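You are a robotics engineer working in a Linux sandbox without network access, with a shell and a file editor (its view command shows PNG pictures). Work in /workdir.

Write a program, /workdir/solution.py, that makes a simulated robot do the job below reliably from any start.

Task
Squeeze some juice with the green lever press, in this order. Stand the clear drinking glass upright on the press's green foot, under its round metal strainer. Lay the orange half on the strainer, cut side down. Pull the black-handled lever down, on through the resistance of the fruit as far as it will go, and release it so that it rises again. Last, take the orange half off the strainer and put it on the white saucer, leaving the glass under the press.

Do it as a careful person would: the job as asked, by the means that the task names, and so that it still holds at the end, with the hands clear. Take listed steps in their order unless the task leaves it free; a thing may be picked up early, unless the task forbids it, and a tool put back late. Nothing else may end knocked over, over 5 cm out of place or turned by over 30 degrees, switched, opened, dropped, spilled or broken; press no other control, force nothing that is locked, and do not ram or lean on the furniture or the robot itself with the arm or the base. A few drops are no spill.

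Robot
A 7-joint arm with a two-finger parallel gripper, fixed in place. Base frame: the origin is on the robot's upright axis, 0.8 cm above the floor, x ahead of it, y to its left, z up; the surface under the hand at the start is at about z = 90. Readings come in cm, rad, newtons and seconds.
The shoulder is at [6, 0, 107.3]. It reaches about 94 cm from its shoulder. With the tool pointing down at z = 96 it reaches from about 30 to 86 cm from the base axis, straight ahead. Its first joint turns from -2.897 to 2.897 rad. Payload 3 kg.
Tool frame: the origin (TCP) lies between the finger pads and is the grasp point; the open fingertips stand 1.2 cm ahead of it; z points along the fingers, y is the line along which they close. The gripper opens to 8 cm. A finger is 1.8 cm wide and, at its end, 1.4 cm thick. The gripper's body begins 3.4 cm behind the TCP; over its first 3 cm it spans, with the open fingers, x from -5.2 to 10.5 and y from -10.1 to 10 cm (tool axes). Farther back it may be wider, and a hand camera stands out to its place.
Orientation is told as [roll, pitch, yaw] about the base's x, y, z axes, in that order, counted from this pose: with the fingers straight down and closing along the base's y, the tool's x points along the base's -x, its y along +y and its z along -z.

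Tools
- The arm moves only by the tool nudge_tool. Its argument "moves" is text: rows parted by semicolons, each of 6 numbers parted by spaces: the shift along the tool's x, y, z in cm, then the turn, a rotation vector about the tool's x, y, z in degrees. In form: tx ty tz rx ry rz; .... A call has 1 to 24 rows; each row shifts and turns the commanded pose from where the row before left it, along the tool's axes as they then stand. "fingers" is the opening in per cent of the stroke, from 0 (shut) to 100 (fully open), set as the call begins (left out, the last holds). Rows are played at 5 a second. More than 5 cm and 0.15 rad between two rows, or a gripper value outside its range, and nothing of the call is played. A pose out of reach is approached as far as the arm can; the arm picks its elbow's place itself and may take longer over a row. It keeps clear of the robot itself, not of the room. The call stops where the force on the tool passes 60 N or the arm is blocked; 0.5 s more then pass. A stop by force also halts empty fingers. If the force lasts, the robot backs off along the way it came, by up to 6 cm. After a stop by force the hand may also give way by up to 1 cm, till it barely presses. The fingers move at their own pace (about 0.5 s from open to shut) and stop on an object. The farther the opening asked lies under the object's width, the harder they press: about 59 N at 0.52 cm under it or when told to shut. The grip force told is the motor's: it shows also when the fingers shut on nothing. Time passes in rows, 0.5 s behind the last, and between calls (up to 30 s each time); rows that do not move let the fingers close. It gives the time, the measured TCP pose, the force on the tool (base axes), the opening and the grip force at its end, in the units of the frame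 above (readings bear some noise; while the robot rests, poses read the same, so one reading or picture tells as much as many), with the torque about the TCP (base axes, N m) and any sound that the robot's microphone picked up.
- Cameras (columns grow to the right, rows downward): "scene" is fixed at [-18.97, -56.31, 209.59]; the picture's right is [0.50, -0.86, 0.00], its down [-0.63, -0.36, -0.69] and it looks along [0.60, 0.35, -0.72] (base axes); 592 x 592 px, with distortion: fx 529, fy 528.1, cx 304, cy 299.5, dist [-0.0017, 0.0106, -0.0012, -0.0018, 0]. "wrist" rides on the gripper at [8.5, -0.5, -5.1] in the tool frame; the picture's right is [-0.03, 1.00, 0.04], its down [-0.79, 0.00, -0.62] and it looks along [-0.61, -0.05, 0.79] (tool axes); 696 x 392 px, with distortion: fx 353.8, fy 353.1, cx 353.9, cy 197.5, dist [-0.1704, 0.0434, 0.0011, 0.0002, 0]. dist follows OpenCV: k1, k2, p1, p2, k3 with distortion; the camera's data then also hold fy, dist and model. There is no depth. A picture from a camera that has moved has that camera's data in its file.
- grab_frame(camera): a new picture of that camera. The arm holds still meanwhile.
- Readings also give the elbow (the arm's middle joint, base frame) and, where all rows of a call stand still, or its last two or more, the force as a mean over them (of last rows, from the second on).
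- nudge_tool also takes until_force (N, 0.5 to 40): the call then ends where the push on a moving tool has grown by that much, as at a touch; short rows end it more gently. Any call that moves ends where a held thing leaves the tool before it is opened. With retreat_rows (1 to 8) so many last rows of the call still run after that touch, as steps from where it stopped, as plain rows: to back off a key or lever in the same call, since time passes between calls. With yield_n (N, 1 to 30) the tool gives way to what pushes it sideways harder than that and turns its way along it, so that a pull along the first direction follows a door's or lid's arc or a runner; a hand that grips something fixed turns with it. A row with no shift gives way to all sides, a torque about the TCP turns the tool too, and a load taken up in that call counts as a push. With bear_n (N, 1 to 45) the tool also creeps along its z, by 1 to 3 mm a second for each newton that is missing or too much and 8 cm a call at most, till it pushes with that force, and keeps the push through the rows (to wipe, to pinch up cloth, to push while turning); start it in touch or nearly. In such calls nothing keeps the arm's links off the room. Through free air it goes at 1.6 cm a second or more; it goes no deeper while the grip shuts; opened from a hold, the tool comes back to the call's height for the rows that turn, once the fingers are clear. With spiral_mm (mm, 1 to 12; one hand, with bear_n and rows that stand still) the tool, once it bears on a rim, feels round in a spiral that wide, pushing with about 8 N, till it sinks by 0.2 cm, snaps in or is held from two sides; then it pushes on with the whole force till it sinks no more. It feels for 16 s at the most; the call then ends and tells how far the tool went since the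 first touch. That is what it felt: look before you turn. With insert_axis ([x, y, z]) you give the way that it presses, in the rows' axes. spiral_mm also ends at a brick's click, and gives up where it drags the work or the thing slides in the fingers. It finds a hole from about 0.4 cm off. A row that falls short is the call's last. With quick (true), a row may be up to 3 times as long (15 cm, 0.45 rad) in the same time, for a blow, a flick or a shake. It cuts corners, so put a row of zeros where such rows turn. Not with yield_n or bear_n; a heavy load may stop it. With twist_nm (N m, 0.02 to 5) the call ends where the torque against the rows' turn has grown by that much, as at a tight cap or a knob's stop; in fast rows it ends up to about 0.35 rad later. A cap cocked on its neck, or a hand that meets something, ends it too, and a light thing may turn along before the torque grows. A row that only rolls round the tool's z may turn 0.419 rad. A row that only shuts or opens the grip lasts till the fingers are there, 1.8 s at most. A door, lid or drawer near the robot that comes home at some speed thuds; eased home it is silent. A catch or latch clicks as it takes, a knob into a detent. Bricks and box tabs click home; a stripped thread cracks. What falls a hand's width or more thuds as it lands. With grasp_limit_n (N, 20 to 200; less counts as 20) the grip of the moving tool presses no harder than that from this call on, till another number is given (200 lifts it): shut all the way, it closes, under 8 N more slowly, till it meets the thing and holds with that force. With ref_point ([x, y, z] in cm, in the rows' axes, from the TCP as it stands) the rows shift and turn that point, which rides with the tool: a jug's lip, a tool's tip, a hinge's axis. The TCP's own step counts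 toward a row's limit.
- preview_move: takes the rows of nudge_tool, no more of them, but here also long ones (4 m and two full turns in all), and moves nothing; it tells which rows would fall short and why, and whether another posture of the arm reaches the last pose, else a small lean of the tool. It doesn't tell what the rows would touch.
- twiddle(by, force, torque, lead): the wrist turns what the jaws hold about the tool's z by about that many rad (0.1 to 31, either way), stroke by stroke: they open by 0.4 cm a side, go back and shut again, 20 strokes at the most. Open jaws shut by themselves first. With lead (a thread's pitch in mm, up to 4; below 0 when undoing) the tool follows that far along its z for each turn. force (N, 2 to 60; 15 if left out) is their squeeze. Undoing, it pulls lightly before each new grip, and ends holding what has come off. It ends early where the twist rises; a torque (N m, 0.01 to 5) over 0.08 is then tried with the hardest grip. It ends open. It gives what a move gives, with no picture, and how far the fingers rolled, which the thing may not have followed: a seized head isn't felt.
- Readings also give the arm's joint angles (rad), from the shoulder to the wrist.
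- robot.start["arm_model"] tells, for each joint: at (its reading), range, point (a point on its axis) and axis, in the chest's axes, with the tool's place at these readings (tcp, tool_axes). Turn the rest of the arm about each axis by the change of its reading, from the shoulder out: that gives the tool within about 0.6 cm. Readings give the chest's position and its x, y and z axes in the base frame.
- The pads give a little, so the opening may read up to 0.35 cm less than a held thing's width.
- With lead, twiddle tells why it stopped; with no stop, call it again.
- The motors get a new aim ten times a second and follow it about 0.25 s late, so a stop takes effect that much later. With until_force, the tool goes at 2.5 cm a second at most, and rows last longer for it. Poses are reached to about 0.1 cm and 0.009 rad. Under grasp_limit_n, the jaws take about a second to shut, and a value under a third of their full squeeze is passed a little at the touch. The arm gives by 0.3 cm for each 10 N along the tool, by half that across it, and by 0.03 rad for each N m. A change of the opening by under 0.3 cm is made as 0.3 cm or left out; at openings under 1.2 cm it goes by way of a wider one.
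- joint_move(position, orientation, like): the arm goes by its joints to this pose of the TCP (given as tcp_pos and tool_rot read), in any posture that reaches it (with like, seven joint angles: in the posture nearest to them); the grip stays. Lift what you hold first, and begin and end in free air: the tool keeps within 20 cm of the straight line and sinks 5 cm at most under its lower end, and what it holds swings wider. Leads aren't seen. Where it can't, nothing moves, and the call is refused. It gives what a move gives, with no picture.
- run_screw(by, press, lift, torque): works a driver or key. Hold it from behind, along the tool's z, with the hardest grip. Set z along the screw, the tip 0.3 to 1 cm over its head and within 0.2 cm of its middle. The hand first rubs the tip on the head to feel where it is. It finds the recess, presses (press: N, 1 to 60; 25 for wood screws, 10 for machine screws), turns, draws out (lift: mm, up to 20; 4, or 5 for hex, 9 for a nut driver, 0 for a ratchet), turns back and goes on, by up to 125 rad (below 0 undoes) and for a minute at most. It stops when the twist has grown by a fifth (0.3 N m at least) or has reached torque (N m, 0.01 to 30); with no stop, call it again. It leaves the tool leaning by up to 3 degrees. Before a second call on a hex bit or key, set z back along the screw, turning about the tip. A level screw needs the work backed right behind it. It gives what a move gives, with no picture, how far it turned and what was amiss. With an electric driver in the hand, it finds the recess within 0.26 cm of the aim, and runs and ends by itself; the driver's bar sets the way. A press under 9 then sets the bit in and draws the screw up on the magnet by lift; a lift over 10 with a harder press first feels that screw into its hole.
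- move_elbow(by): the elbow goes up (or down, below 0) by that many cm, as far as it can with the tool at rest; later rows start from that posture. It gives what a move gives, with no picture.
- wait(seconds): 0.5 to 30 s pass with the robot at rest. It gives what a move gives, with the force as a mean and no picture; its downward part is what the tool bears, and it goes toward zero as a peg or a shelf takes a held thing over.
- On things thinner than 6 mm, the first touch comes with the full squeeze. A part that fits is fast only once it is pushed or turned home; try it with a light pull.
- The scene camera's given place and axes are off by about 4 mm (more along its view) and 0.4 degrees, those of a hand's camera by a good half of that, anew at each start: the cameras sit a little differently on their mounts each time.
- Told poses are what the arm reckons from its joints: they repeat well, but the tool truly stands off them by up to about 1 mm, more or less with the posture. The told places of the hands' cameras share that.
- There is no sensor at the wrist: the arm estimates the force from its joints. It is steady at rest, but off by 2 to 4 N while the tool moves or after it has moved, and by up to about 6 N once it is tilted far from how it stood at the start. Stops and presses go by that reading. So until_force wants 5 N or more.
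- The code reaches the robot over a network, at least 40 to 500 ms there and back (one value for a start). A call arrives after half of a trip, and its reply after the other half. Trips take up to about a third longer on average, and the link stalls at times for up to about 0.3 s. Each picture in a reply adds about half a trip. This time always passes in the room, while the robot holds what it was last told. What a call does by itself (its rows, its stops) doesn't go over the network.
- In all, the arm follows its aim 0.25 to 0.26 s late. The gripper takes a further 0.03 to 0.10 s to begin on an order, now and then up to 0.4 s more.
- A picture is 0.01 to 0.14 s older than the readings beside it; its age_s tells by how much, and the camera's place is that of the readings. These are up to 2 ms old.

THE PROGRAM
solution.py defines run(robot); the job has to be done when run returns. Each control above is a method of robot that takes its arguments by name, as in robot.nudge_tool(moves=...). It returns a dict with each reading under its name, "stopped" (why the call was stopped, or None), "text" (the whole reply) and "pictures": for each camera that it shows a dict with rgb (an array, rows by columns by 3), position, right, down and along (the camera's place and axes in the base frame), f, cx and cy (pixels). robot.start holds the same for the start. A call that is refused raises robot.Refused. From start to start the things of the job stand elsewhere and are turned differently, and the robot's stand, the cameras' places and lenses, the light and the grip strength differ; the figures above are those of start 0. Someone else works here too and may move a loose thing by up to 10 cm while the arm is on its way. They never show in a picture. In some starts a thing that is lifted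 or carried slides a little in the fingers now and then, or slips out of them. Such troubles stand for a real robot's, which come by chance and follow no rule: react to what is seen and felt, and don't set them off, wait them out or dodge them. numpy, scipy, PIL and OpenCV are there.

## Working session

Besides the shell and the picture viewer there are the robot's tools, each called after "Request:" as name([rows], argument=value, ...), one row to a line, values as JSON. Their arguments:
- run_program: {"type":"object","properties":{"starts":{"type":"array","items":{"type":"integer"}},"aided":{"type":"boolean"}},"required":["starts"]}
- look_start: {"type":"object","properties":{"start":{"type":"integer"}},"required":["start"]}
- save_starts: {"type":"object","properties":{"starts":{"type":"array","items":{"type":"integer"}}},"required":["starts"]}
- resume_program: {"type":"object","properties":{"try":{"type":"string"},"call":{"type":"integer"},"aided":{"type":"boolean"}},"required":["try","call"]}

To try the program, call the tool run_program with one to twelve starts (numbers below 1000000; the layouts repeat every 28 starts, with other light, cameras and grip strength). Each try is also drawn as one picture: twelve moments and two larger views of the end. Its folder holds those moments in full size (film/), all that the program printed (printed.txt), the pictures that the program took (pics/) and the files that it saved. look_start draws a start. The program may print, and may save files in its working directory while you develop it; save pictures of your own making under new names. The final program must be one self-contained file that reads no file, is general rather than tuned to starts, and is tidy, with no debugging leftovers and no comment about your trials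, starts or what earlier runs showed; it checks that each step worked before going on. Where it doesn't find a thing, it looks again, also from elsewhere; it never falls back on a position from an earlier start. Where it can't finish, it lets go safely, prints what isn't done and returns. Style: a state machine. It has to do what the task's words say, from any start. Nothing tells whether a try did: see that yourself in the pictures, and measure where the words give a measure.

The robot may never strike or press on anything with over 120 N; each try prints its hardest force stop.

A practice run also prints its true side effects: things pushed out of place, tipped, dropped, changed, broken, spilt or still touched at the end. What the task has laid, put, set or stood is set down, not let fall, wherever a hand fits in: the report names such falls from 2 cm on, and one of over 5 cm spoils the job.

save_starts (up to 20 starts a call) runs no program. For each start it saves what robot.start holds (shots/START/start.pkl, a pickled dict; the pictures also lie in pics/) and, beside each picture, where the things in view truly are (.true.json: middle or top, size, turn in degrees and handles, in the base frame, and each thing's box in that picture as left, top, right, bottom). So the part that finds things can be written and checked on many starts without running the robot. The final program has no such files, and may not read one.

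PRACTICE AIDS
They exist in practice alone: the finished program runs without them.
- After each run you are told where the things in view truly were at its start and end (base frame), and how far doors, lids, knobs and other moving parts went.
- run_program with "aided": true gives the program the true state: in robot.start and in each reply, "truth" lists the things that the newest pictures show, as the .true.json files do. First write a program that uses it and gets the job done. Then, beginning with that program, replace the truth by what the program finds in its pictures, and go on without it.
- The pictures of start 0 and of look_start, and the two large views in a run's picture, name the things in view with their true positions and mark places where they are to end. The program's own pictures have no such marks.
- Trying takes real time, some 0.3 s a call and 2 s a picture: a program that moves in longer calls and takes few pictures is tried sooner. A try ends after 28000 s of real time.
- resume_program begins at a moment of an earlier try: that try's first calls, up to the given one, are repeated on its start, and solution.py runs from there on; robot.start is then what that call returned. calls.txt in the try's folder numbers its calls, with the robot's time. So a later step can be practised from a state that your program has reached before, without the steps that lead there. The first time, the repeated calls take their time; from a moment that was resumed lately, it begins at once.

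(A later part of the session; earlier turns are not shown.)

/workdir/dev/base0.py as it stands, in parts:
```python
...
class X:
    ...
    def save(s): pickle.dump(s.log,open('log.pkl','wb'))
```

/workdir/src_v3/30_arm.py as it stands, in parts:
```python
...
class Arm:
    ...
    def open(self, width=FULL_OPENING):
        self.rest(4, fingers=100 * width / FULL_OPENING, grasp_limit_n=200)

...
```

Request:
run_program(starts=[128,129,130,131,132,133,134,135,136,137,138,139])

```text
start 128: the program ran to its end; ended at 303 s after 164 calls; force stops 0; side effects: none; picture: runs/041_start128/film.png
truly, at the start (base frame, cm): juice glass middle [39.3, 17.5, 94.9], turned 120.0 degrees; foot of the orange press top [53.8, 28.3, 91.0], turned -140.0 degrees; orange half middle [24.8, 31.1, 91.0]; press strainer top [53.8, 28.3, 111.1], turned -140.0 degrees; orange press lever middle [56.6, 30.6, 131.2], turned to -0.0 degrees (shut 0.0, open 68.0); saucer middle [54.2, 53.3, 90.6], turned -35.0 degrees; carbonator clamp lever middle [81.2, 1.6, 124.7], turned to 0.0 degrees (shut 0.0, open 60.0); gas key middle [79.2, 8.4, 100.6], slid to -0.0 (shut 0.0, open 0.4)
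truly, at the end (base frame, cm): juice glass middle [53.7, 27.6, 96.3], turned 60.0 degrees; foot of the orange press top [53.8, 28.3, 91.0], turned -140.0 degrees; orange half middle [54.2, 53.1, 91.4]; press strainer top [53.8, 28.3, 111.1], turned -140.0 degrees; orange press lever middle [56.6, 30.6, 131.2], turned to -0.0 degrees (shut 0.0, open 68.0); saucer middle [54.3, 53.3, 90.6], turned -35.0 degrees; nut mill run key middle [27.1, 53.5, 104.6], slid to -0.0 (shut 0.0, open 0.4); carbonator clamp lever middle [81.2, 1.6, 124.7], turned to 0.0 degrees (shut 0.0, open 60.0); gas key middle [79.2, 8.4, 100.6], slid to -0.0 (shut 0.0, open 0.4)
truly, parts that move: orange press lever turns from 0 (shut) to 68 (open) degrees: -0 at the start, -0 to 66.8 on the way, -0 at the end; carbonator clamp lever turns from 0 (shut) to 60 (open) degrees: 0 at the start, 0 to 0 on the way, 0 at the end; gas key slides from 0 (shut) to 4 (open) mm: -0 at the start, -0 to -0 on the way, -0 at the end; nut mill run key slides from 0 (shut) to 4 (open) mm: -0 at the start, -0 to -0 on the way, -0 at the end; nut hopper lid turns from 0 (shut) to 100 (open) degrees: -0 at the start, -0 to -0 on the way, -0 at the end; nut butter mill power switch turns from -25 (shut) to 25 (open) degrees: -25 at the start, -25 to -25 on the way, -25 at the end; top label drawer slides from 0 (shut) to 400 (open) mm: 0 at the start, 0 to 0 on the way, 0 at the end
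Done: the juice is in the glass under the press, and the orange half is on the saucer.

start 129: the program ran to its end; ended at 283 s after 158 calls; force stops 0; side effects: none; picture: runs/041_start129/film.png
truly, at the start (base frame, cm): juice glass middle [44.6, 31.7, 94.5], turned 1.0 degrees; foot of the orange press top [34.3, 55.9, 91.1], turned -129.0 degrees; orange half middle [6.5, 51.3, 91.1]; press strainer top [34.3, 55.9, 111.2], turned -129.0 degrees; orange press lever middle [36.6, 58.7, 131.3], turned to -0.0 degrees (shut 0.0, open 68.0); saucer middle [21.2, 68.4, 90.7], turned 117.0 degrees; carbonator clamp lever middle [66.3, 35.0, 124.9], turned to 0.0 degrees (shut 0.0, open 60.0); table water bottle middle [64.6, -0.2, 99.7], turned -62.0 degrees; gas cylinder valve middle [77.7, 34.8, 121.4], turned to 0.0 degrees (shut 0.0, open 90.0); farm milk bottle middle [77.5, -0.4, 98.2], turned -39.0 degrees
truly, at the end (base frame, cm): juice glass middle [34.5, 55.3, 95.9], turned 12.0 degrees; orange half middle [21.0, 68.4, 91.5]; press strainer top [34.3, 55.9, 111.2], turned -129.0 degrees; orange press lever middle [36.6, 58.7, 131.3], turned to -0.0 degrees (shut 0.0, open 68.0); saucer middle [21.2, 68.5, 90.7], turned 117.0 degrees; nut mill run key middle [3.3, 75.6, 104.7], slid to -0.0 (shut 0.0, open 0.4); carbonator clamp lever middle [66.3, 35.0, 124.9], turned to 0.0 degrees (shut 0.0, open 60.0); gas key middle [63.0, 41.3, 100.7], slid to -0.0 (shut 0.0, open 0.4)
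truly, parts that move: orange press lever turns from 0 (shut) to 68 (open) degrees: -0 at the start, -0 to 66.4 on the way, -0 at the end; carbonator clamp lever turns from 0 (shut) to 60 (open) degrees: 0 at the start, 0 to 0 on the way, 0 at the end; gas cylinder valve turns from 0 (shut) to 90 (open) degrees: 0 at the start, 0 to 0 on the way, 0 at the end; gas key slides from 0 (shut) to 4 (open) mm: -0 at the start, -0 to -0 on the way, -0 at the end; nut mill run key slides from 0 (shut) to 4 (open) mm: -0 at the start, -0 to -0 on the way, -0 at the end; nut butter mill power switch turns from -25 (shut) to 25 (open) degrees: -25 at the start, -25 to -25 on the way, -25 at the end; nut hopper lid turns from 0 (shut) to 100 (open) degrees: -0 at the start, -0 to -0 on the way, -0 at the end; top label drawer slides from 0 (shut) to 400 (open) mm: 0 at the start, 0 to 0 on the way, 0 at the end
Done: the juice is in the glass under the press, and the orange half is on the saucer.

start 130: the program ran to its end; ended at 245 s after 148 calls; force stops 0; side effects: none; picture: runs/041_start130/film.png
truly, at the start (base frame, cm): juice glass middle [41.7, 27.0, 94.2], turned 111.0 degrees; foot of the orange press top [58.4, 38.3, 90.9], turned 174.0 degrees; orange half middle [38.4, 60.8, 90.9]; press strainer top [58.4, 38.3, 111.0], turned 174.0 degrees; orange press lever middle [62.0, 37.9, 131.0], turned to -0.0 degrees (shut 0.0, open 68.0); saucer middle [59.5, 60.4, 90.4], turned 62.0 degrees; carbonator clamp lever middle [58.1, 0.1, 124.6], turned to 0.0 degrees (shut 0.0, open 60.0); gas cylinder valve middle [64.2, -9.7, 121.1], turned to 0.0 degrees (shut 0.0, open 90.0); gas key middle [61.7, 6.2, 100.5], slid to -0.0 (shut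 0.0, open 0.4)
truly, at the end (base frame, cm): juice glass middle [58.1, 37.8, 95.6], turned 175.0 degrees; orange half middle [59.4, 60.5, 91.3]; press strainer top [58.4, 38.3, 111.0], turned 174.0 degrees; orange press lever middle [62.0, 37.9, 131.0], turned to -0.0 degrees (shut 0.0, open 68.0); saucer middle [59.6, 60.5, 90.4], turned 62.0 degrees; nut mill run key middle [58.1, 75.0, 104.5], slid to -0.0 (shut 0.0, open 0.4); carbonator clamp lever middle [58.1, 0.1, 124.6], turned to 0.0 degrees (shut 0.0, open 60.0); gas key middle [61.7, 6.2, 100.5], slid to -0.0 (shut 0.0, open 0.4)
truly, parts that move: orange press lever turns from 0 (shut) to 68 (open) degrees: -0 at the start, -0 to 66.6 on the way, -0 at the end; carbonator clamp lever turns from 0 (shut) to 60 (open) degrees: 0 at the start, 0 to 0 on the way, 0 at the end; gas cylinder valve turns from 0 (shut) to 90 (open) degrees: 0 at the start, 0 to 0 on the way, 0 at the end; gas key slides from 0 (shut) to 4 (open) mm: -0 at the start, -0 to -0 on the way, -0 at the end; nut mill run key slides from 0 (shut) to 4 (open) mm: -0 at the start, -0 to -0 on the way, -0 at the end; nut hopper lid turns from 0 (shut) to 100 (open) degrees: -0 at the start, -0 to -0 on the way, -0 at the end; nut butter mill power switch turns from -25 (shut) to 25 (open) degrees: -25 at the start, -25 to -25 on the way, -25 at the end; top label drawer slides from 0 (shut) to 400 (open) mm: 0 at the start, 0 to 0 on the way, 0 at the end
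Done: the juice is in the glass under the press, and the orange half is on the saucer.

start 131: the program ran to its end; ended at 263 s after 150 calls; force stops 1, the hardest at 60 N; side effects: none; picture: runs/041_start131/film.png
truly, at the start (base frame, cm): juice glass middle [48.8, 7.9, 94.1], turned 98.0 degrees; foot of the orange press top [63.2, -9.9, 90.6], turned 141.0 degrees; orange half middle [59.1, 20.6, 90.6]; press strainer top [63.2, -9.9, 110.7], turned 141.0 degrees; orange press lever middle [66.0, -12.2, 130.7], turned to -0.0 degrees (shut 0.0, open 68.0); saucer middle [81.2, 5.0, 90.1], turned 10.0 degrees; nut mill run key middle [82.8, 21.2, 104.2], slid to -0.0 (shut 0.0, open 0.4); carbonator clamp lever middle [42.4, -42.0, 124.3], turned to 0.0 degrees (shut 0.0, open 60.0)
truly, at the end (base frame, cm): juice glass middle [62.5, -9.9, 95.5], turned 38.0 degrees; orange half middle [81.1, 5.0, 91.0]; press strainer top [63.2, -9.9, 110.7], turned 141.0 degrees; orange press lever middle [66.0, -12.2, 130.7], turned to -0.0 degrees (shut 0.0, open 68.0); saucer middle [81.2, 5.0, 90.1], turned 10.0 degrees; nut mill run key middle [82.8, 21.2, 104.2], slid to -0.0 (shut 0.0, open 0.4); carbonator clamp lever middle [42.4, -42.0, 124.3], turned to 0.0 degrees (shut 0.0, open 60.0); gas key middle [48.7, -38.7, 100.2], slid to -0.0 (shut 0.0, open 0.4)
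truly, parts that move: orange press lever turns from 0 (shut) to 68 (open) degrees: -0 at the start, -0 to 65.5 on the way, -0 at the end; nut mill run key slides from 0 (shut) to 4 (open) mm: -0 at the start, -0 to -0 on the way, -0 at the end; carbonator clamp lever turns from 0 (shut) to 60 (open) degrees: 0 at the start, 0 to 0 on the way, 0 at the end; nut hopper lid turns from 0 (shut) to 100 (open) degrees: -0 at the start, -0 to -0 on the way, -0 at the end; nut butter mill power switch turns from -25 (shut) to 25 (open) degrees: -25 at the start, -25 to -25 on the way, -25 at the end; gas key slides from 0 (shut) to 4 (open) mm: -0 at the start, -0 to -0 on the way, -0 at the end; top label drawer slides from 0 (shut) to 400 (open) mm: 0 at the start, 0 to 0 on the way, 0 at the end
Done: the juice is in the glass under the press, and the orange half is on the saucer.

start 132: the program ran to its end; ended at 263 s after 145 calls; force stops 0; side effects: none; picture: runs/041_start132/film.png
truly, at the start (base frame, cm): juice glass middle [52.6, -2.9, 96.0], turned 42.0 degrees; foot of the orange press top [46.5, 39.6, 92.2], turned -136.0 degrees; orange half middle [17.6, 38.0, 92.2]; press strainer top [46.5, 39.6, 112.2], turned -136.0 degrees; orange press lever middle [49.1, 42.1, 132.3], turned to -0.0 degrees (shut 0.0, open 68.0); saucer middle [40.5, 57.0, 91.7], turned 9.0 degrees; carbonator clamp lever middle [75.9, 15.2, 125.9], turned to 0.0 degrees (shut 0.0, open 60.0); gas cylinder valve middle [87.3, 13.7, 122.4], turned to 0.0 degrees (shut 0.0, open 90.0); gas key middle [73.4, 21.8, 101.8], slid to -0.0 (shut 0.0, open 0.4); table water bottle middle [75.4, -10.9, 100.7], turned -79.0 degrees
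truly, at the end (base frame, cm): juice glass middle [46.6, 38.3, 97.4], turned 59.0 degrees; orange half middle [40.5, 56.9, 92.6]; press strainer top [46.5, 39.6, 112.2], turned -136.0 degrees; orange press lever middle [49.1, 42.1, 132.3], turned to -0.0 degrees (shut 0.0, open 68.0); saucer middle [40.5, 57.1, 91.7], turned 9.0 degrees; nut mill run key middle [17.9, 62.6, 105.8], slid to -0.0 (shut 0.0, open 0.4); carbonator clamp lever middle [75.9, 15.2, 125.9], turned to 0.0 degrees (shut 0.0, open 60.0); gas key middle [73.4, 21.8, 101.8], slid to -0.0 (shut 0.0, open 0.4)
truly, parts that move: orange press lever turns from 0 (shut) to 68 (open) degrees: -0 at the start, -0 to 66.2 on the way, -0 at the end; carbonator clamp lever turns from 0 (shut) to 60 (open) degrees: 0 at the start, 0 to 0 on the way, 0 at the end; gas cylinder valve turns from 0 (shut) to 90 (open) degrees: 0 at the start, 0 to 0 on the way, 0 at the end; gas key slides from 0 (shut) to 4 (open) mm: -0 at the start, -0 to -0 on the way, -0 at the end; nut mill run key slides from 0 (shut) to 4 (open) mm: -0 at the start, -0 to -0 on the way, -0 at the end; nut hopper lid turns from 0 (shut) to 100 (open) degrees: -0 at the start, -0 to -0 on the way, -0 at the end; top label drawer slides from 0 (shut) to 400 (open) mm: 0 at the start, 0 to 0 on the way, 0 at the end
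Done: the juice is in the glass under the press, and the orange half is on the saucer.

start 133: the program ran to its end; ended at 274 s after 168 calls; force stops 1, the hardest at 60 N; side effects: none; picture: runs/041_start133/film.png
truly, at the start (base frame, cm): juice glass middle [19.3, -44.1, 94.8], turned 0.0 degrees; foot of the orange press top [47.1, -37.4, 91.5], turned 132.0 degrees; orange half middle [48.5, -8.9, 91.5]; press strainer top [47.1, -37.4, 111.6], turned 132.0 degrees; orange press lever middle [49.5, -40.1, 131.7], turned to -0.0 degrees (shut 0.0, open 68.0); saucer middle [73.3, -30.5, 91.1], turned -29.0 degrees; nut mill run key middle [71.2, -9.6, 105.1], slid to -0.0 (shut 0.0, open 0.4); nut hopper lid middle [85.1, -13.8, 144.7], turned to -0.0 degrees (shut 0.0, open 100.0); nut butter mill power switch middle [81.6, 1.1, 96.0], turned to -25.0 degrees (shut -25.0, open 25.0)
truly, at the end (base frame, cm): juice glass middle [46.6, -37.5, 96.2], turned 8.0 degrees; orange half middle [73.4, -30.4, 91.9]; press strainer top [47.1, -37.4, 111.6], turned 132.0 degrees; orange press lever middle [49.5, -40.1, 131.7], turned to -0.0 degrees (shut 0.0, open 68.0); saucer middle [73.4, -30.5, 91.1], turned -29.0 degrees; carbonator clamp lever middle [21.7, -65.9, 125.2], turned to 0.0 degrees (shut 0.0, open 60.0); gas key middle [28.4, -63.6, 101.1], slid to -0.0 (shut 0.0, open 0.4)
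truly, parts that move: orange press lever turns from 0 (shut) to 68 (open) degrees: -0 at the start, -0 to 66.8 on the way, -0 at the end; nut mill run key slides from 0 (shut) to 4 (open) mm: -0 at the start, -0 to -0 on the way, -0 at the end; nut hopper lid turns from 0 (shut) to 100 (open) degrees: -0 at the start, -0 to -0 on the way, -0 at the end; nut butter mill power switch turns from -25 (shut) to 25 (open) degrees: -25 at the start, -25 to -25 on the way, -25 at the end; carbonator clamp lever turns from 0 (shut) to 60 (open) degrees: 0 at the start, 0 to 0 on the way, 0 at the end; gas key slides from 0 (shut) to 4 (open) mm: -0 at the start, -0 to -0 on the way, -0 at the end; gas cylinder valve turns from 0 (shut) to 90 (open) degrees: 0 at the start, 0 to 0 on the way, 0 at the end; top label drawer slides from 0 (shut) to 400 (open) mm: 0 at the start, 0 to 0 on the way, 0 at the end
Done: the juice is in the glass under the press, and the orange half is on the saucer.

start 134: the program ran to its end; ended at 267 s after 153 calls; force stops 0; side effects: none; picture: runs/041_start134/film.png
truly, at the start (base frame, cm): juice glass middle [34.0, 24.8, 94.3], turned -94.0 degrees; foot of the orange press top [44.5, 48.7, 91.0], turned -140.0 degrees; orange half middle [15.6, 50.5, 91.0]; press strainer top [44.5, 48.7, 111.1], turned -140.0 degrees; orange press lever middle [47.3, 51.1, 131.2], turned to -0.0 degrees (shut 0.0, open 68.0); saucer middle [27.3, 65.9, 90.6], turned -145.0 degrees; carbonator clamp lever middle [72.0, 22.2, 124.7], turned to 0.0 degrees (shut 0.0, open 60.0); table water bottle middle [66.9, -9.8, 99.6], turned -69.0 degrees; gas cylinder valve middle [83.2, 19.9, 121.2], turned to 0.0 degrees (shut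 0.0, open 90.0); farm milk bottle middle [76.3, -14.7, 98.1], turned -50.0 degrees
truly, at the end (base frame, cm): juice glass middle [44.2, 48.3, 95.7], turned -165.0 degrees; orange half middle [27.2, 65.8, 91.4]; press strainer top [44.5, 48.7, 111.1], turned -140.0 degrees; orange press lever middle [47.3, 51.1, 131.2], turned to -0.0 degrees (shut 0.0, open 68.0); saucer middle [27.3, 65.9, 90.6], turned -145.0 degrees; nut mill run key middle [17.8, 73.9, 104.6], slid to -0.0 (shut 0.0, open 0.4); carbonator clamp lever middle [72.0, 22.2, 124.7], turned to 0.0 degrees (shut 0.0, open 60.0); gas key middle [70.0, 29.0, 100.6], slid to -0.0 (shut 0.0, open 0.4)
truly, parts that move: orange press lever turns from 0 (shut) to 68 (open) degrees: -0 at the start, -0 to 66 on the way, -0 at the end; carbonator clamp lever turns from 0 (shut) to 60 (open) degrees: 0 at the start, 0 to 0 on the way, 0 at the end; gas cylinder valve turns from 0 (shut) to 90 (open) degrees: 0 at the start, 0 to 0 on the way, 0 at the end; gas key slides from 0 (shut) to 4 (open) mm: -0 at the start, -0 to -0 on the way, -0 at the end; nut mill run key slides from 0 (shut) to 4 (open) mm: -0 at the start, -0 to -0 on the way, -0 at the end; nut hopper lid turns from 0 (shut) to 100 (open) degrees: -0 at the start, -0 to -0 on the way, -0 at the end; nut butter mill power switch turns from -25 (shut) to 25 (open) degrees: -25 at the start, -25 to -25 on the way, -25 at the end; top label drawer slides from 0 (shut) to 400 (open) mm: 0 at the start, 0 to 0 on the way, 0 at the end
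Done: the juice is in the glass under the press, and the orange half is on the saucer.

start 135: the program ran to its end; ended at 273 s after 158 calls; force stops 0; side effects: none; picture: runs/041_start135/film.png
truly, at the start (base frame, cm): juice glass middle [57.4, 0.6, 95.5], turned 25.0 degrees; foot of the orange press top [58.8, 18.5, 91.9], turned -175.0 degrees; orange half middle [35.6, 35.3, 91.9]; press strainer top [58.8, 18.5, 112.0], turned -175.0 degrees; orange press lever middle [62.4, 18.8, 132.1], turned to -0.0 degrees (shut 0.0, open 68.0); saucer middle [71.7, 41.3, 91.5], turned -69.0 degrees; carbonator clamp lever middle [66.3, -19.0, 125.6], turned to 0.0 degrees (shut 0.0, open 60.0); gas cylinder valve middle [74.2, -27.3, 122.2], turned to 0.0 degrees (shut 0.0, open 90.0); gas key middle [68.5, -12.2, 101.5], slid to -0.0 (shut 0.0, open 0.4)
truly, at the end (base frame, cm): juice glass middle [58.8, 17.5, 96.9], turned 94.0 degrees; foot of the orange press top [58.8, 18.5, 91.9], turned -175.0 degrees; orange half middle [71.5, 41.2, 92.3]; press strainer top [58.8, 18.5, 112.0], turned -175.0 degrees; orange press lever middle [62.4, 18.8, 132.1], turned to -0.0 degrees (shut 0.0, open 68.0); saucer middle [71.7, 41.3, 91.5], turned -69.0 degrees; carbonator clamp lever middle [66.3, -19.0, 125.6], turned to 0.0 degrees (shut 0.0, open 60.0); nut mill run key middle [51.1, 54.4, 105.5], slid to -0.0 (shut 0.0, open 0.4); gas key middle [68.5, -12.2, 101.5], slid to -0.0 (shut 0.0, open 0.4)
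truly, parts that move: orange press lever turns from 0 (shut) to 68 (open) degrees: -0 at the start, -0 to 66.7 on the way, -0 at the end; carbonator clamp lever turns from 0 (shut) to 60 (open) degrees: 0 at the start, 0 to 0 on the way, 0 at the end; gas cylinder valve turns from 0 (shut) to 90 (open) degrees: 0 at the start, 0 to 0 on the way, 0 at the end; gas key slides from 0 (shut) to 4 (open) mm: -0 at the start, -0 to -0 on the way, -0 at the end; nut mill run key slides from 0 (shut) to 4 (open) mm: -0 at the start, -0 to -0 on the way, -0 at the end; nut hopper lid turns from 0 (shut) to 100 (open) degrees: -0 at the start, -0 to -0 on the way, -0 at the end; nut butter mill power switch turns from -25 (shut) to 25 (open) degrees: -25 at the start, -25 to -25 on the way, -25 at the end; top label drawer slides from 0 (shut) to 400 (open) mm: 0 at the start, 0 to 0 on the way, 0 at the end
Done: the juice is in the glass under the press, and the orange half is on the saucer.

start 136: the program ran to its end; ended at 243 s after 147 calls; force stops 0; side effects: none; picture: runs/041_start136/film.png
truly, at the start (base frame, cm): juice glass middle [63.9, -21.1, 94.8], turned 120.0 degrees; foot of the orange press top [62.4, -7.9, 91.4], turned 179.0 degrees; orange half middle [42.2, 13.1, 91.5]; press strainer top [62.4, -7.9, 111.6], turned 179.0 degrees; orange press lever middle [66.0, -7.9, 131.6], turned to -0.0 degrees (shut 0.0, open 68.0); saucer middle [62.7, 10.4, 91.0], turned 159.0 degrees; nut mill run key middle [58.7, 28.7, 105.0], slid to -0.0 (shut 0.0, open 0.4)
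truly, at the end (base frame, cm): juice glass middle [61.8, -8.4, 96.2], turned 120.0 degrees; orange half middle [62.6, 10.5, 91.9]; press strainer top [62.4, -7.9, 111.6], turned 179.0 degrees; orange press lever middle [66.0, -7.9, 131.6], turned to -0.0 degrees (shut 0.0, open 68.0); saucer middle [62.7, 10.4, 91.0], turned 159.0 degrees; carbonator clamp lever middle [65.7, -45.9, 125.2], turned to 0.0 degrees (shut 0.0, open 60.0); gas key middle [68.6, -39.5, 101.0], slid to -0.0 (shut 0.0, open 0.4)
truly, parts that move: orange press lever turns from 0 (shut) to 68 (open) degrees: -0 at the start, -0 to 65.8 on the way, -0 at the end; nut mill run key slides from 0 (shut) to 4 (open) mm: -0 at the start, -0 to -0 on the way, -0 at the end; nut hopper lid turns from 0 (shut) to 100 (open) degrees: -0 at the start, -0 to -0 on the way, -0 at the end; carbonator clamp lever turns from 0 (shut) to 60 (open) degrees: 0 at the start, 0 to 0 on the way, 0 at the end; gas key slides from 0 (shut) to 4 (open) mm: -0 at the start, -0 to -0 on the way, -0 at the end; top label drawer slides from 0 (shut) to 400 (open) mm: 0 at the start, 0 to 0 on the way, 0 at the end
Done: the juice is in the glass under the press, and the orange half is on the saucer.

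start 137: the program ran to its end; ended at 288 s after 150 calls; force stops 0; side effects: none; picture: runs/041_start137/film.png
truly, at the start (base frame, cm): juice glass middle [-0.7, -55.7, 95.8], turned 55.0 degrees; foot of the orange press top [13.7, -66.4, 92.0], turned 136.0 degrees; orange half middle [12.6, -36.6, 92.0]; press strainer top [13.7, -66.4, 112.1], turned 136.0 degrees; orange press lever middle [16.3, -68.9, 132.1], turned to -0.0 degrees (shut 0.0, open 68.0); saucer middle [33.8, -61.9, 91.5], turned 162.0 degrees; runny honey tap middle [57.2, -5.4, 126.2], turned to -0.0 degrees (shut 0.0, open 55.0); nut butter jar lid middle [33.9, -10.9, 99.2], turned -172.0 degrees; nut hopper lid middle [50.3, -40.7, 145.1], turned to -0.0 degrees (shut 0.0, open 100.0); nut mill run key middle [36.2, -37.3, 105.6], slid to -0.0 (shut 0.0, open 0.4); runny honey air vent middle [71.1, -19.0, 152.4], turned to 0.0 degrees (shut 0.0, open 90.0); nut butter mill power switch middle [46.0, -25.9, 96.4], turned to -25.0 degrees (shut -25.0, open 25.0); nut butter jar middle [33.9, -10.9, 95.1], turned -172.0 degrees
truly, at the end (base frame, cm): juice glass middle [13.0, -66.1, 97.2], turned 24.0 degrees; orange half middle [33.8, -61.7, 92.4]; press strainer top [13.7, -66.4, 112.1], turned 136.0 degrees; orange press lever middle [16.3, -68.9, 132.1], turned to -0.0 degrees (shut 0.0, open 68.0); saucer middle [33.8, -61.9, 91.5], turned 162.0 degrees; nut mill run key middle [36.2, -37.3, 105.6], slid to -0.0 (shut 0.0, open 0.4); carbonator clamp lever middle [-10.1, -96.3, 125.7], turned to 0.0 degrees (shut 0.0, open 60.0); gas key middle [-3.5, -93.6, 101.6], slid to -0.0 (shut 0.0, open 0.4)
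truly, parts that move: orange press lever turns from 0 (shut) to 68 (open) degrees: -0 at the start, -0 to 66.3 on the way, -0 at the end; runny honey tap turns from 0 (shut) to 55 (open) degrees: -0 at the start, -0 to -0 on the way, -0 at the end; nut hopper lid turns from 0 (shut) to 100 (open) degrees: -0 at the start, -0 to -0 on the way, -0 at the end; nut mill run key slides from 0 (shut) to 4 (open) mm: -0 at the start, -0 to -0 on the way, -0 at the end; runny honey air vent turns from 0 (shut) to 90 (open) degrees: 0 at the start, 0 to 0 on the way, 0 at the end; nut butter mill power switch turns from -25 (shut) to 25 (open) degrees: -25 at the start, -25 to -25 on the way, -25 at the end; carbonator clamp lever turns from 0 (shut) to 60 (open) degrees: 0 at the start, 0 to 0 on the way, 0 at the end; gas key slides from 0 (shut) to 4 (open) mm: -0 at the start, -0 to -0 on the way, -0 at the end
Done: the juice is in the glass under the press, and the orange half is on the saucer.

start 138: the program ran to its end; ended at 299 s after 185 calls; force stops 0; side effects: none; picture: runs/041_start138/film.png
truly, at the start (base frame, cm): juice glass middle [45.1, 21.4, 96.0], turned -99.0 degrees; foot of the orange press top [61.6, 15.9, 92.4], turned 179.0 degrees; orange half middle [41.4, 35.1, 92.4]; press strainer top [61.6, 15.9, 112.5], turned 179.0 degrees; orange press lever middle [65.2, 15.8, 132.5], turned to -0.0 degrees (shut 0.0, open 68.0); saucer middle [75.2, 36.5, 91.9], turned 77.0 degrees; carbonator clamp lever middle [65.0, -22.2, 126.1], turned to 0.0 degrees (shut 0.0, open 60.0); gas key middle [68.0, -15.7, 102.0], slid to -0.0 (shut 0.0, open 0.4)
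truly, at the end (base frame, cm): juice glass middle [61.1, 15.3, 97.4], turned -145.0 degrees; foot of the orange press top [61.6, 15.9, 92.4], turned 179.0 degrees; orange half middle [75.1, 36.5, 92.8]; press strainer top [61.6, 15.9, 112.5], turned 179.0 degrees; orange press lever middle [65.2, 15.8, 132.5], turned to -0.0 degrees (shut 0.0, open 68.0); saucer middle [75.4, 36.6, 91.9], turned 77.0 degrees; carbonator clamp lever middle [65.0, -22.2, 126.1], turned to 0.0 degrees (shut 0.0, open 60.0); nut mill run key middle [57.8, 52.4, 106.0], slid to -0.0 (shut 0.0, open 0.4); gas key middle [68.0, -15.7, 102.0], slid to -0.0 (shut 0.0, open 0.4)
truly, parts that move: orange press lever turns from 0 (shut) to 68 (open) degrees: -0 at the start, -0 to 64.9 on the way, -0 at the end; carbonator clamp lever turns from 0 (shut) to 60 (open) degrees: 0 at the start, 0 to 0 on the way, 0 at the end; gas key slides from 0 (shut) to 4 (open) mm: -0 at the start, -0 to -0 on the way, -0 at the end; nut mill run key slides from 0 (shut) to 4 (open) mm: -0 at the start, -0 to -0 on the way, -0 at the end; nut hopper lid turns from 0 (shut) to 100 (open) degrees: -0 at the start, -0 to -0 on the way, -0 at the end; nut butter mill power switch turns from -25 (shut) to 25 (open) degrees: -25 at the start, -25 to -25 on the way, -25 at the end; top label drawer slides from 0 (shut) to 400 (open) mm: 0 at the start, 0 to 0 on the way, 0 at the end
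STAGE_GLASS: stopped in row 7: the held thing left the tool; the commanded pose is now the measured one
Done: the juice is in the glass under the press, and the orange half is on the saucer.

start 139: the program ran to its end; ended at 280 s after 160 calls; force stops 0; side effects: none; picture: runs/041_start139/film.png
truly, at the start (base frame, cm): juice glass middle [35.1, 13.9, 94.0], turned 105.0 degrees; foot of the orange press top [54.0, 39.6, 90.7], turned 177.0 degrees; orange half middle [34.6, 59.9, 90.7]; press strainer top [54.0, 39.6, 110.8], turned 177.0 degrees; orange press lever middle [57.6, 39.4, 130.8], turned to -0.0 degrees (shut 0.0, open 68.0); saucer middle [49.6, 58.4, 90.2], turned -13.0 degrees; carbonator clamp lever middle [55.8, 1.5, 124.4], turned to 0.0 degrees (shut 0.0, open 60.0); gas cylinder valve middle [62.4, -7.9, 120.9], turned to 0.0 degrees (shut 0.0, open 90.0); gas key middle [59.0, 7.8, 100.3], slid to -0.0 (shut 0.0, open 0.4)
truly, at the end (base frame, cm): juice glass middle [53.6, 39.7, 95.4], turned -58.0 degrees; orange half middle [49.5, 58.6, 91.1]; press strainer top [54.0, 39.6, 110.8], turned 177.0 degrees; orange press lever middle [57.6, 39.4, 130.8], turned to -0.0 degrees (shut 0.0, open 68.0); saucer middle [49.6, 58.6, 90.2], turned -14.0 degrees; nut mill run key middle [51.7, 76.3, 104.3], slid to -0.0 (shut 0.0, open 0.4); carbonator clamp lever middle [55.8, 1.5, 124.4], turned to 0.0 degrees (shut 0.0, open 60.0); gas key middle [59.0, 7.8, 100.3], slid to -0.0 (shut 0.0, open 0.4)
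truly, parts that move: orange press lever turns from 0 (shut) to 68 (open) degrees: -0 at the start, -0 to 66.8 on the way, -0 at the end; carbonator clamp lever turns from 0 (shut) to 60 (open) degrees: 0 at the start, 0 to 0 on the way, 0 at the end; gas cylinder valve turns from 0 (shut) to 90 (open) degrees: 0 at the start, 0 to 0 on the way, 0 at the end; gas key slides from 0 (shut) to 4 (open) mm: -0 at the start, -0 to -0 on the way, -0 at the end; nut mill run key slides from 0 (shut) to 4 (open) mm: -0 at the start, -0 to -0 on the way, -0 at the end; nut hopper lid turns from 0 (shut) to 100 (open) degrees: -0 at the start, -0 to -0 on the way, -0 at the end; nut butter mill power switch turns from -25 (shut) to 25 (open) degrees: -25 at the start, -25 to -25 on the way, -25 at the end; top label drawer slides from 0 (shut) to 400 (open) mm: 0 at the start, 0 to 0 on the way, 0 at the end
Done: the juice is in the glass under the press, and the orange half is on the saucer.
```

```bash
cd /workdir && cat > dev/ends.py <<'EOF'
import sys,numpy as np
from PIL import Image,ImageDraw
tiles=[]
for d in sys.argv[1:]:
    im=Image.open(d+'/film.png').convert('RGB')
    a=im.crop((120,600,520,1000)).resize((260,260)); b=im.crop((800,620,1100,980)).resize((217,260))
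    t=Image.new('RGB',(480,262)); t.paste(a,(0,0)); t.paste(b,(260,0)); ImageDraw.Draw(t).text((4,4),d.split('start')[-1],fill='white'); tiles.append(np.array(t))
while len(tiles)%3: tiles.append(tiles[0]*0)
Image.fromarray(np.vstack([np.hstack(tiles[i:i+3]) for i in range(0,len(tiles),3)])).save('v/a.png')
EOF
python3 dev/ends.py runs/041_start*
```

```text
(no output)
```

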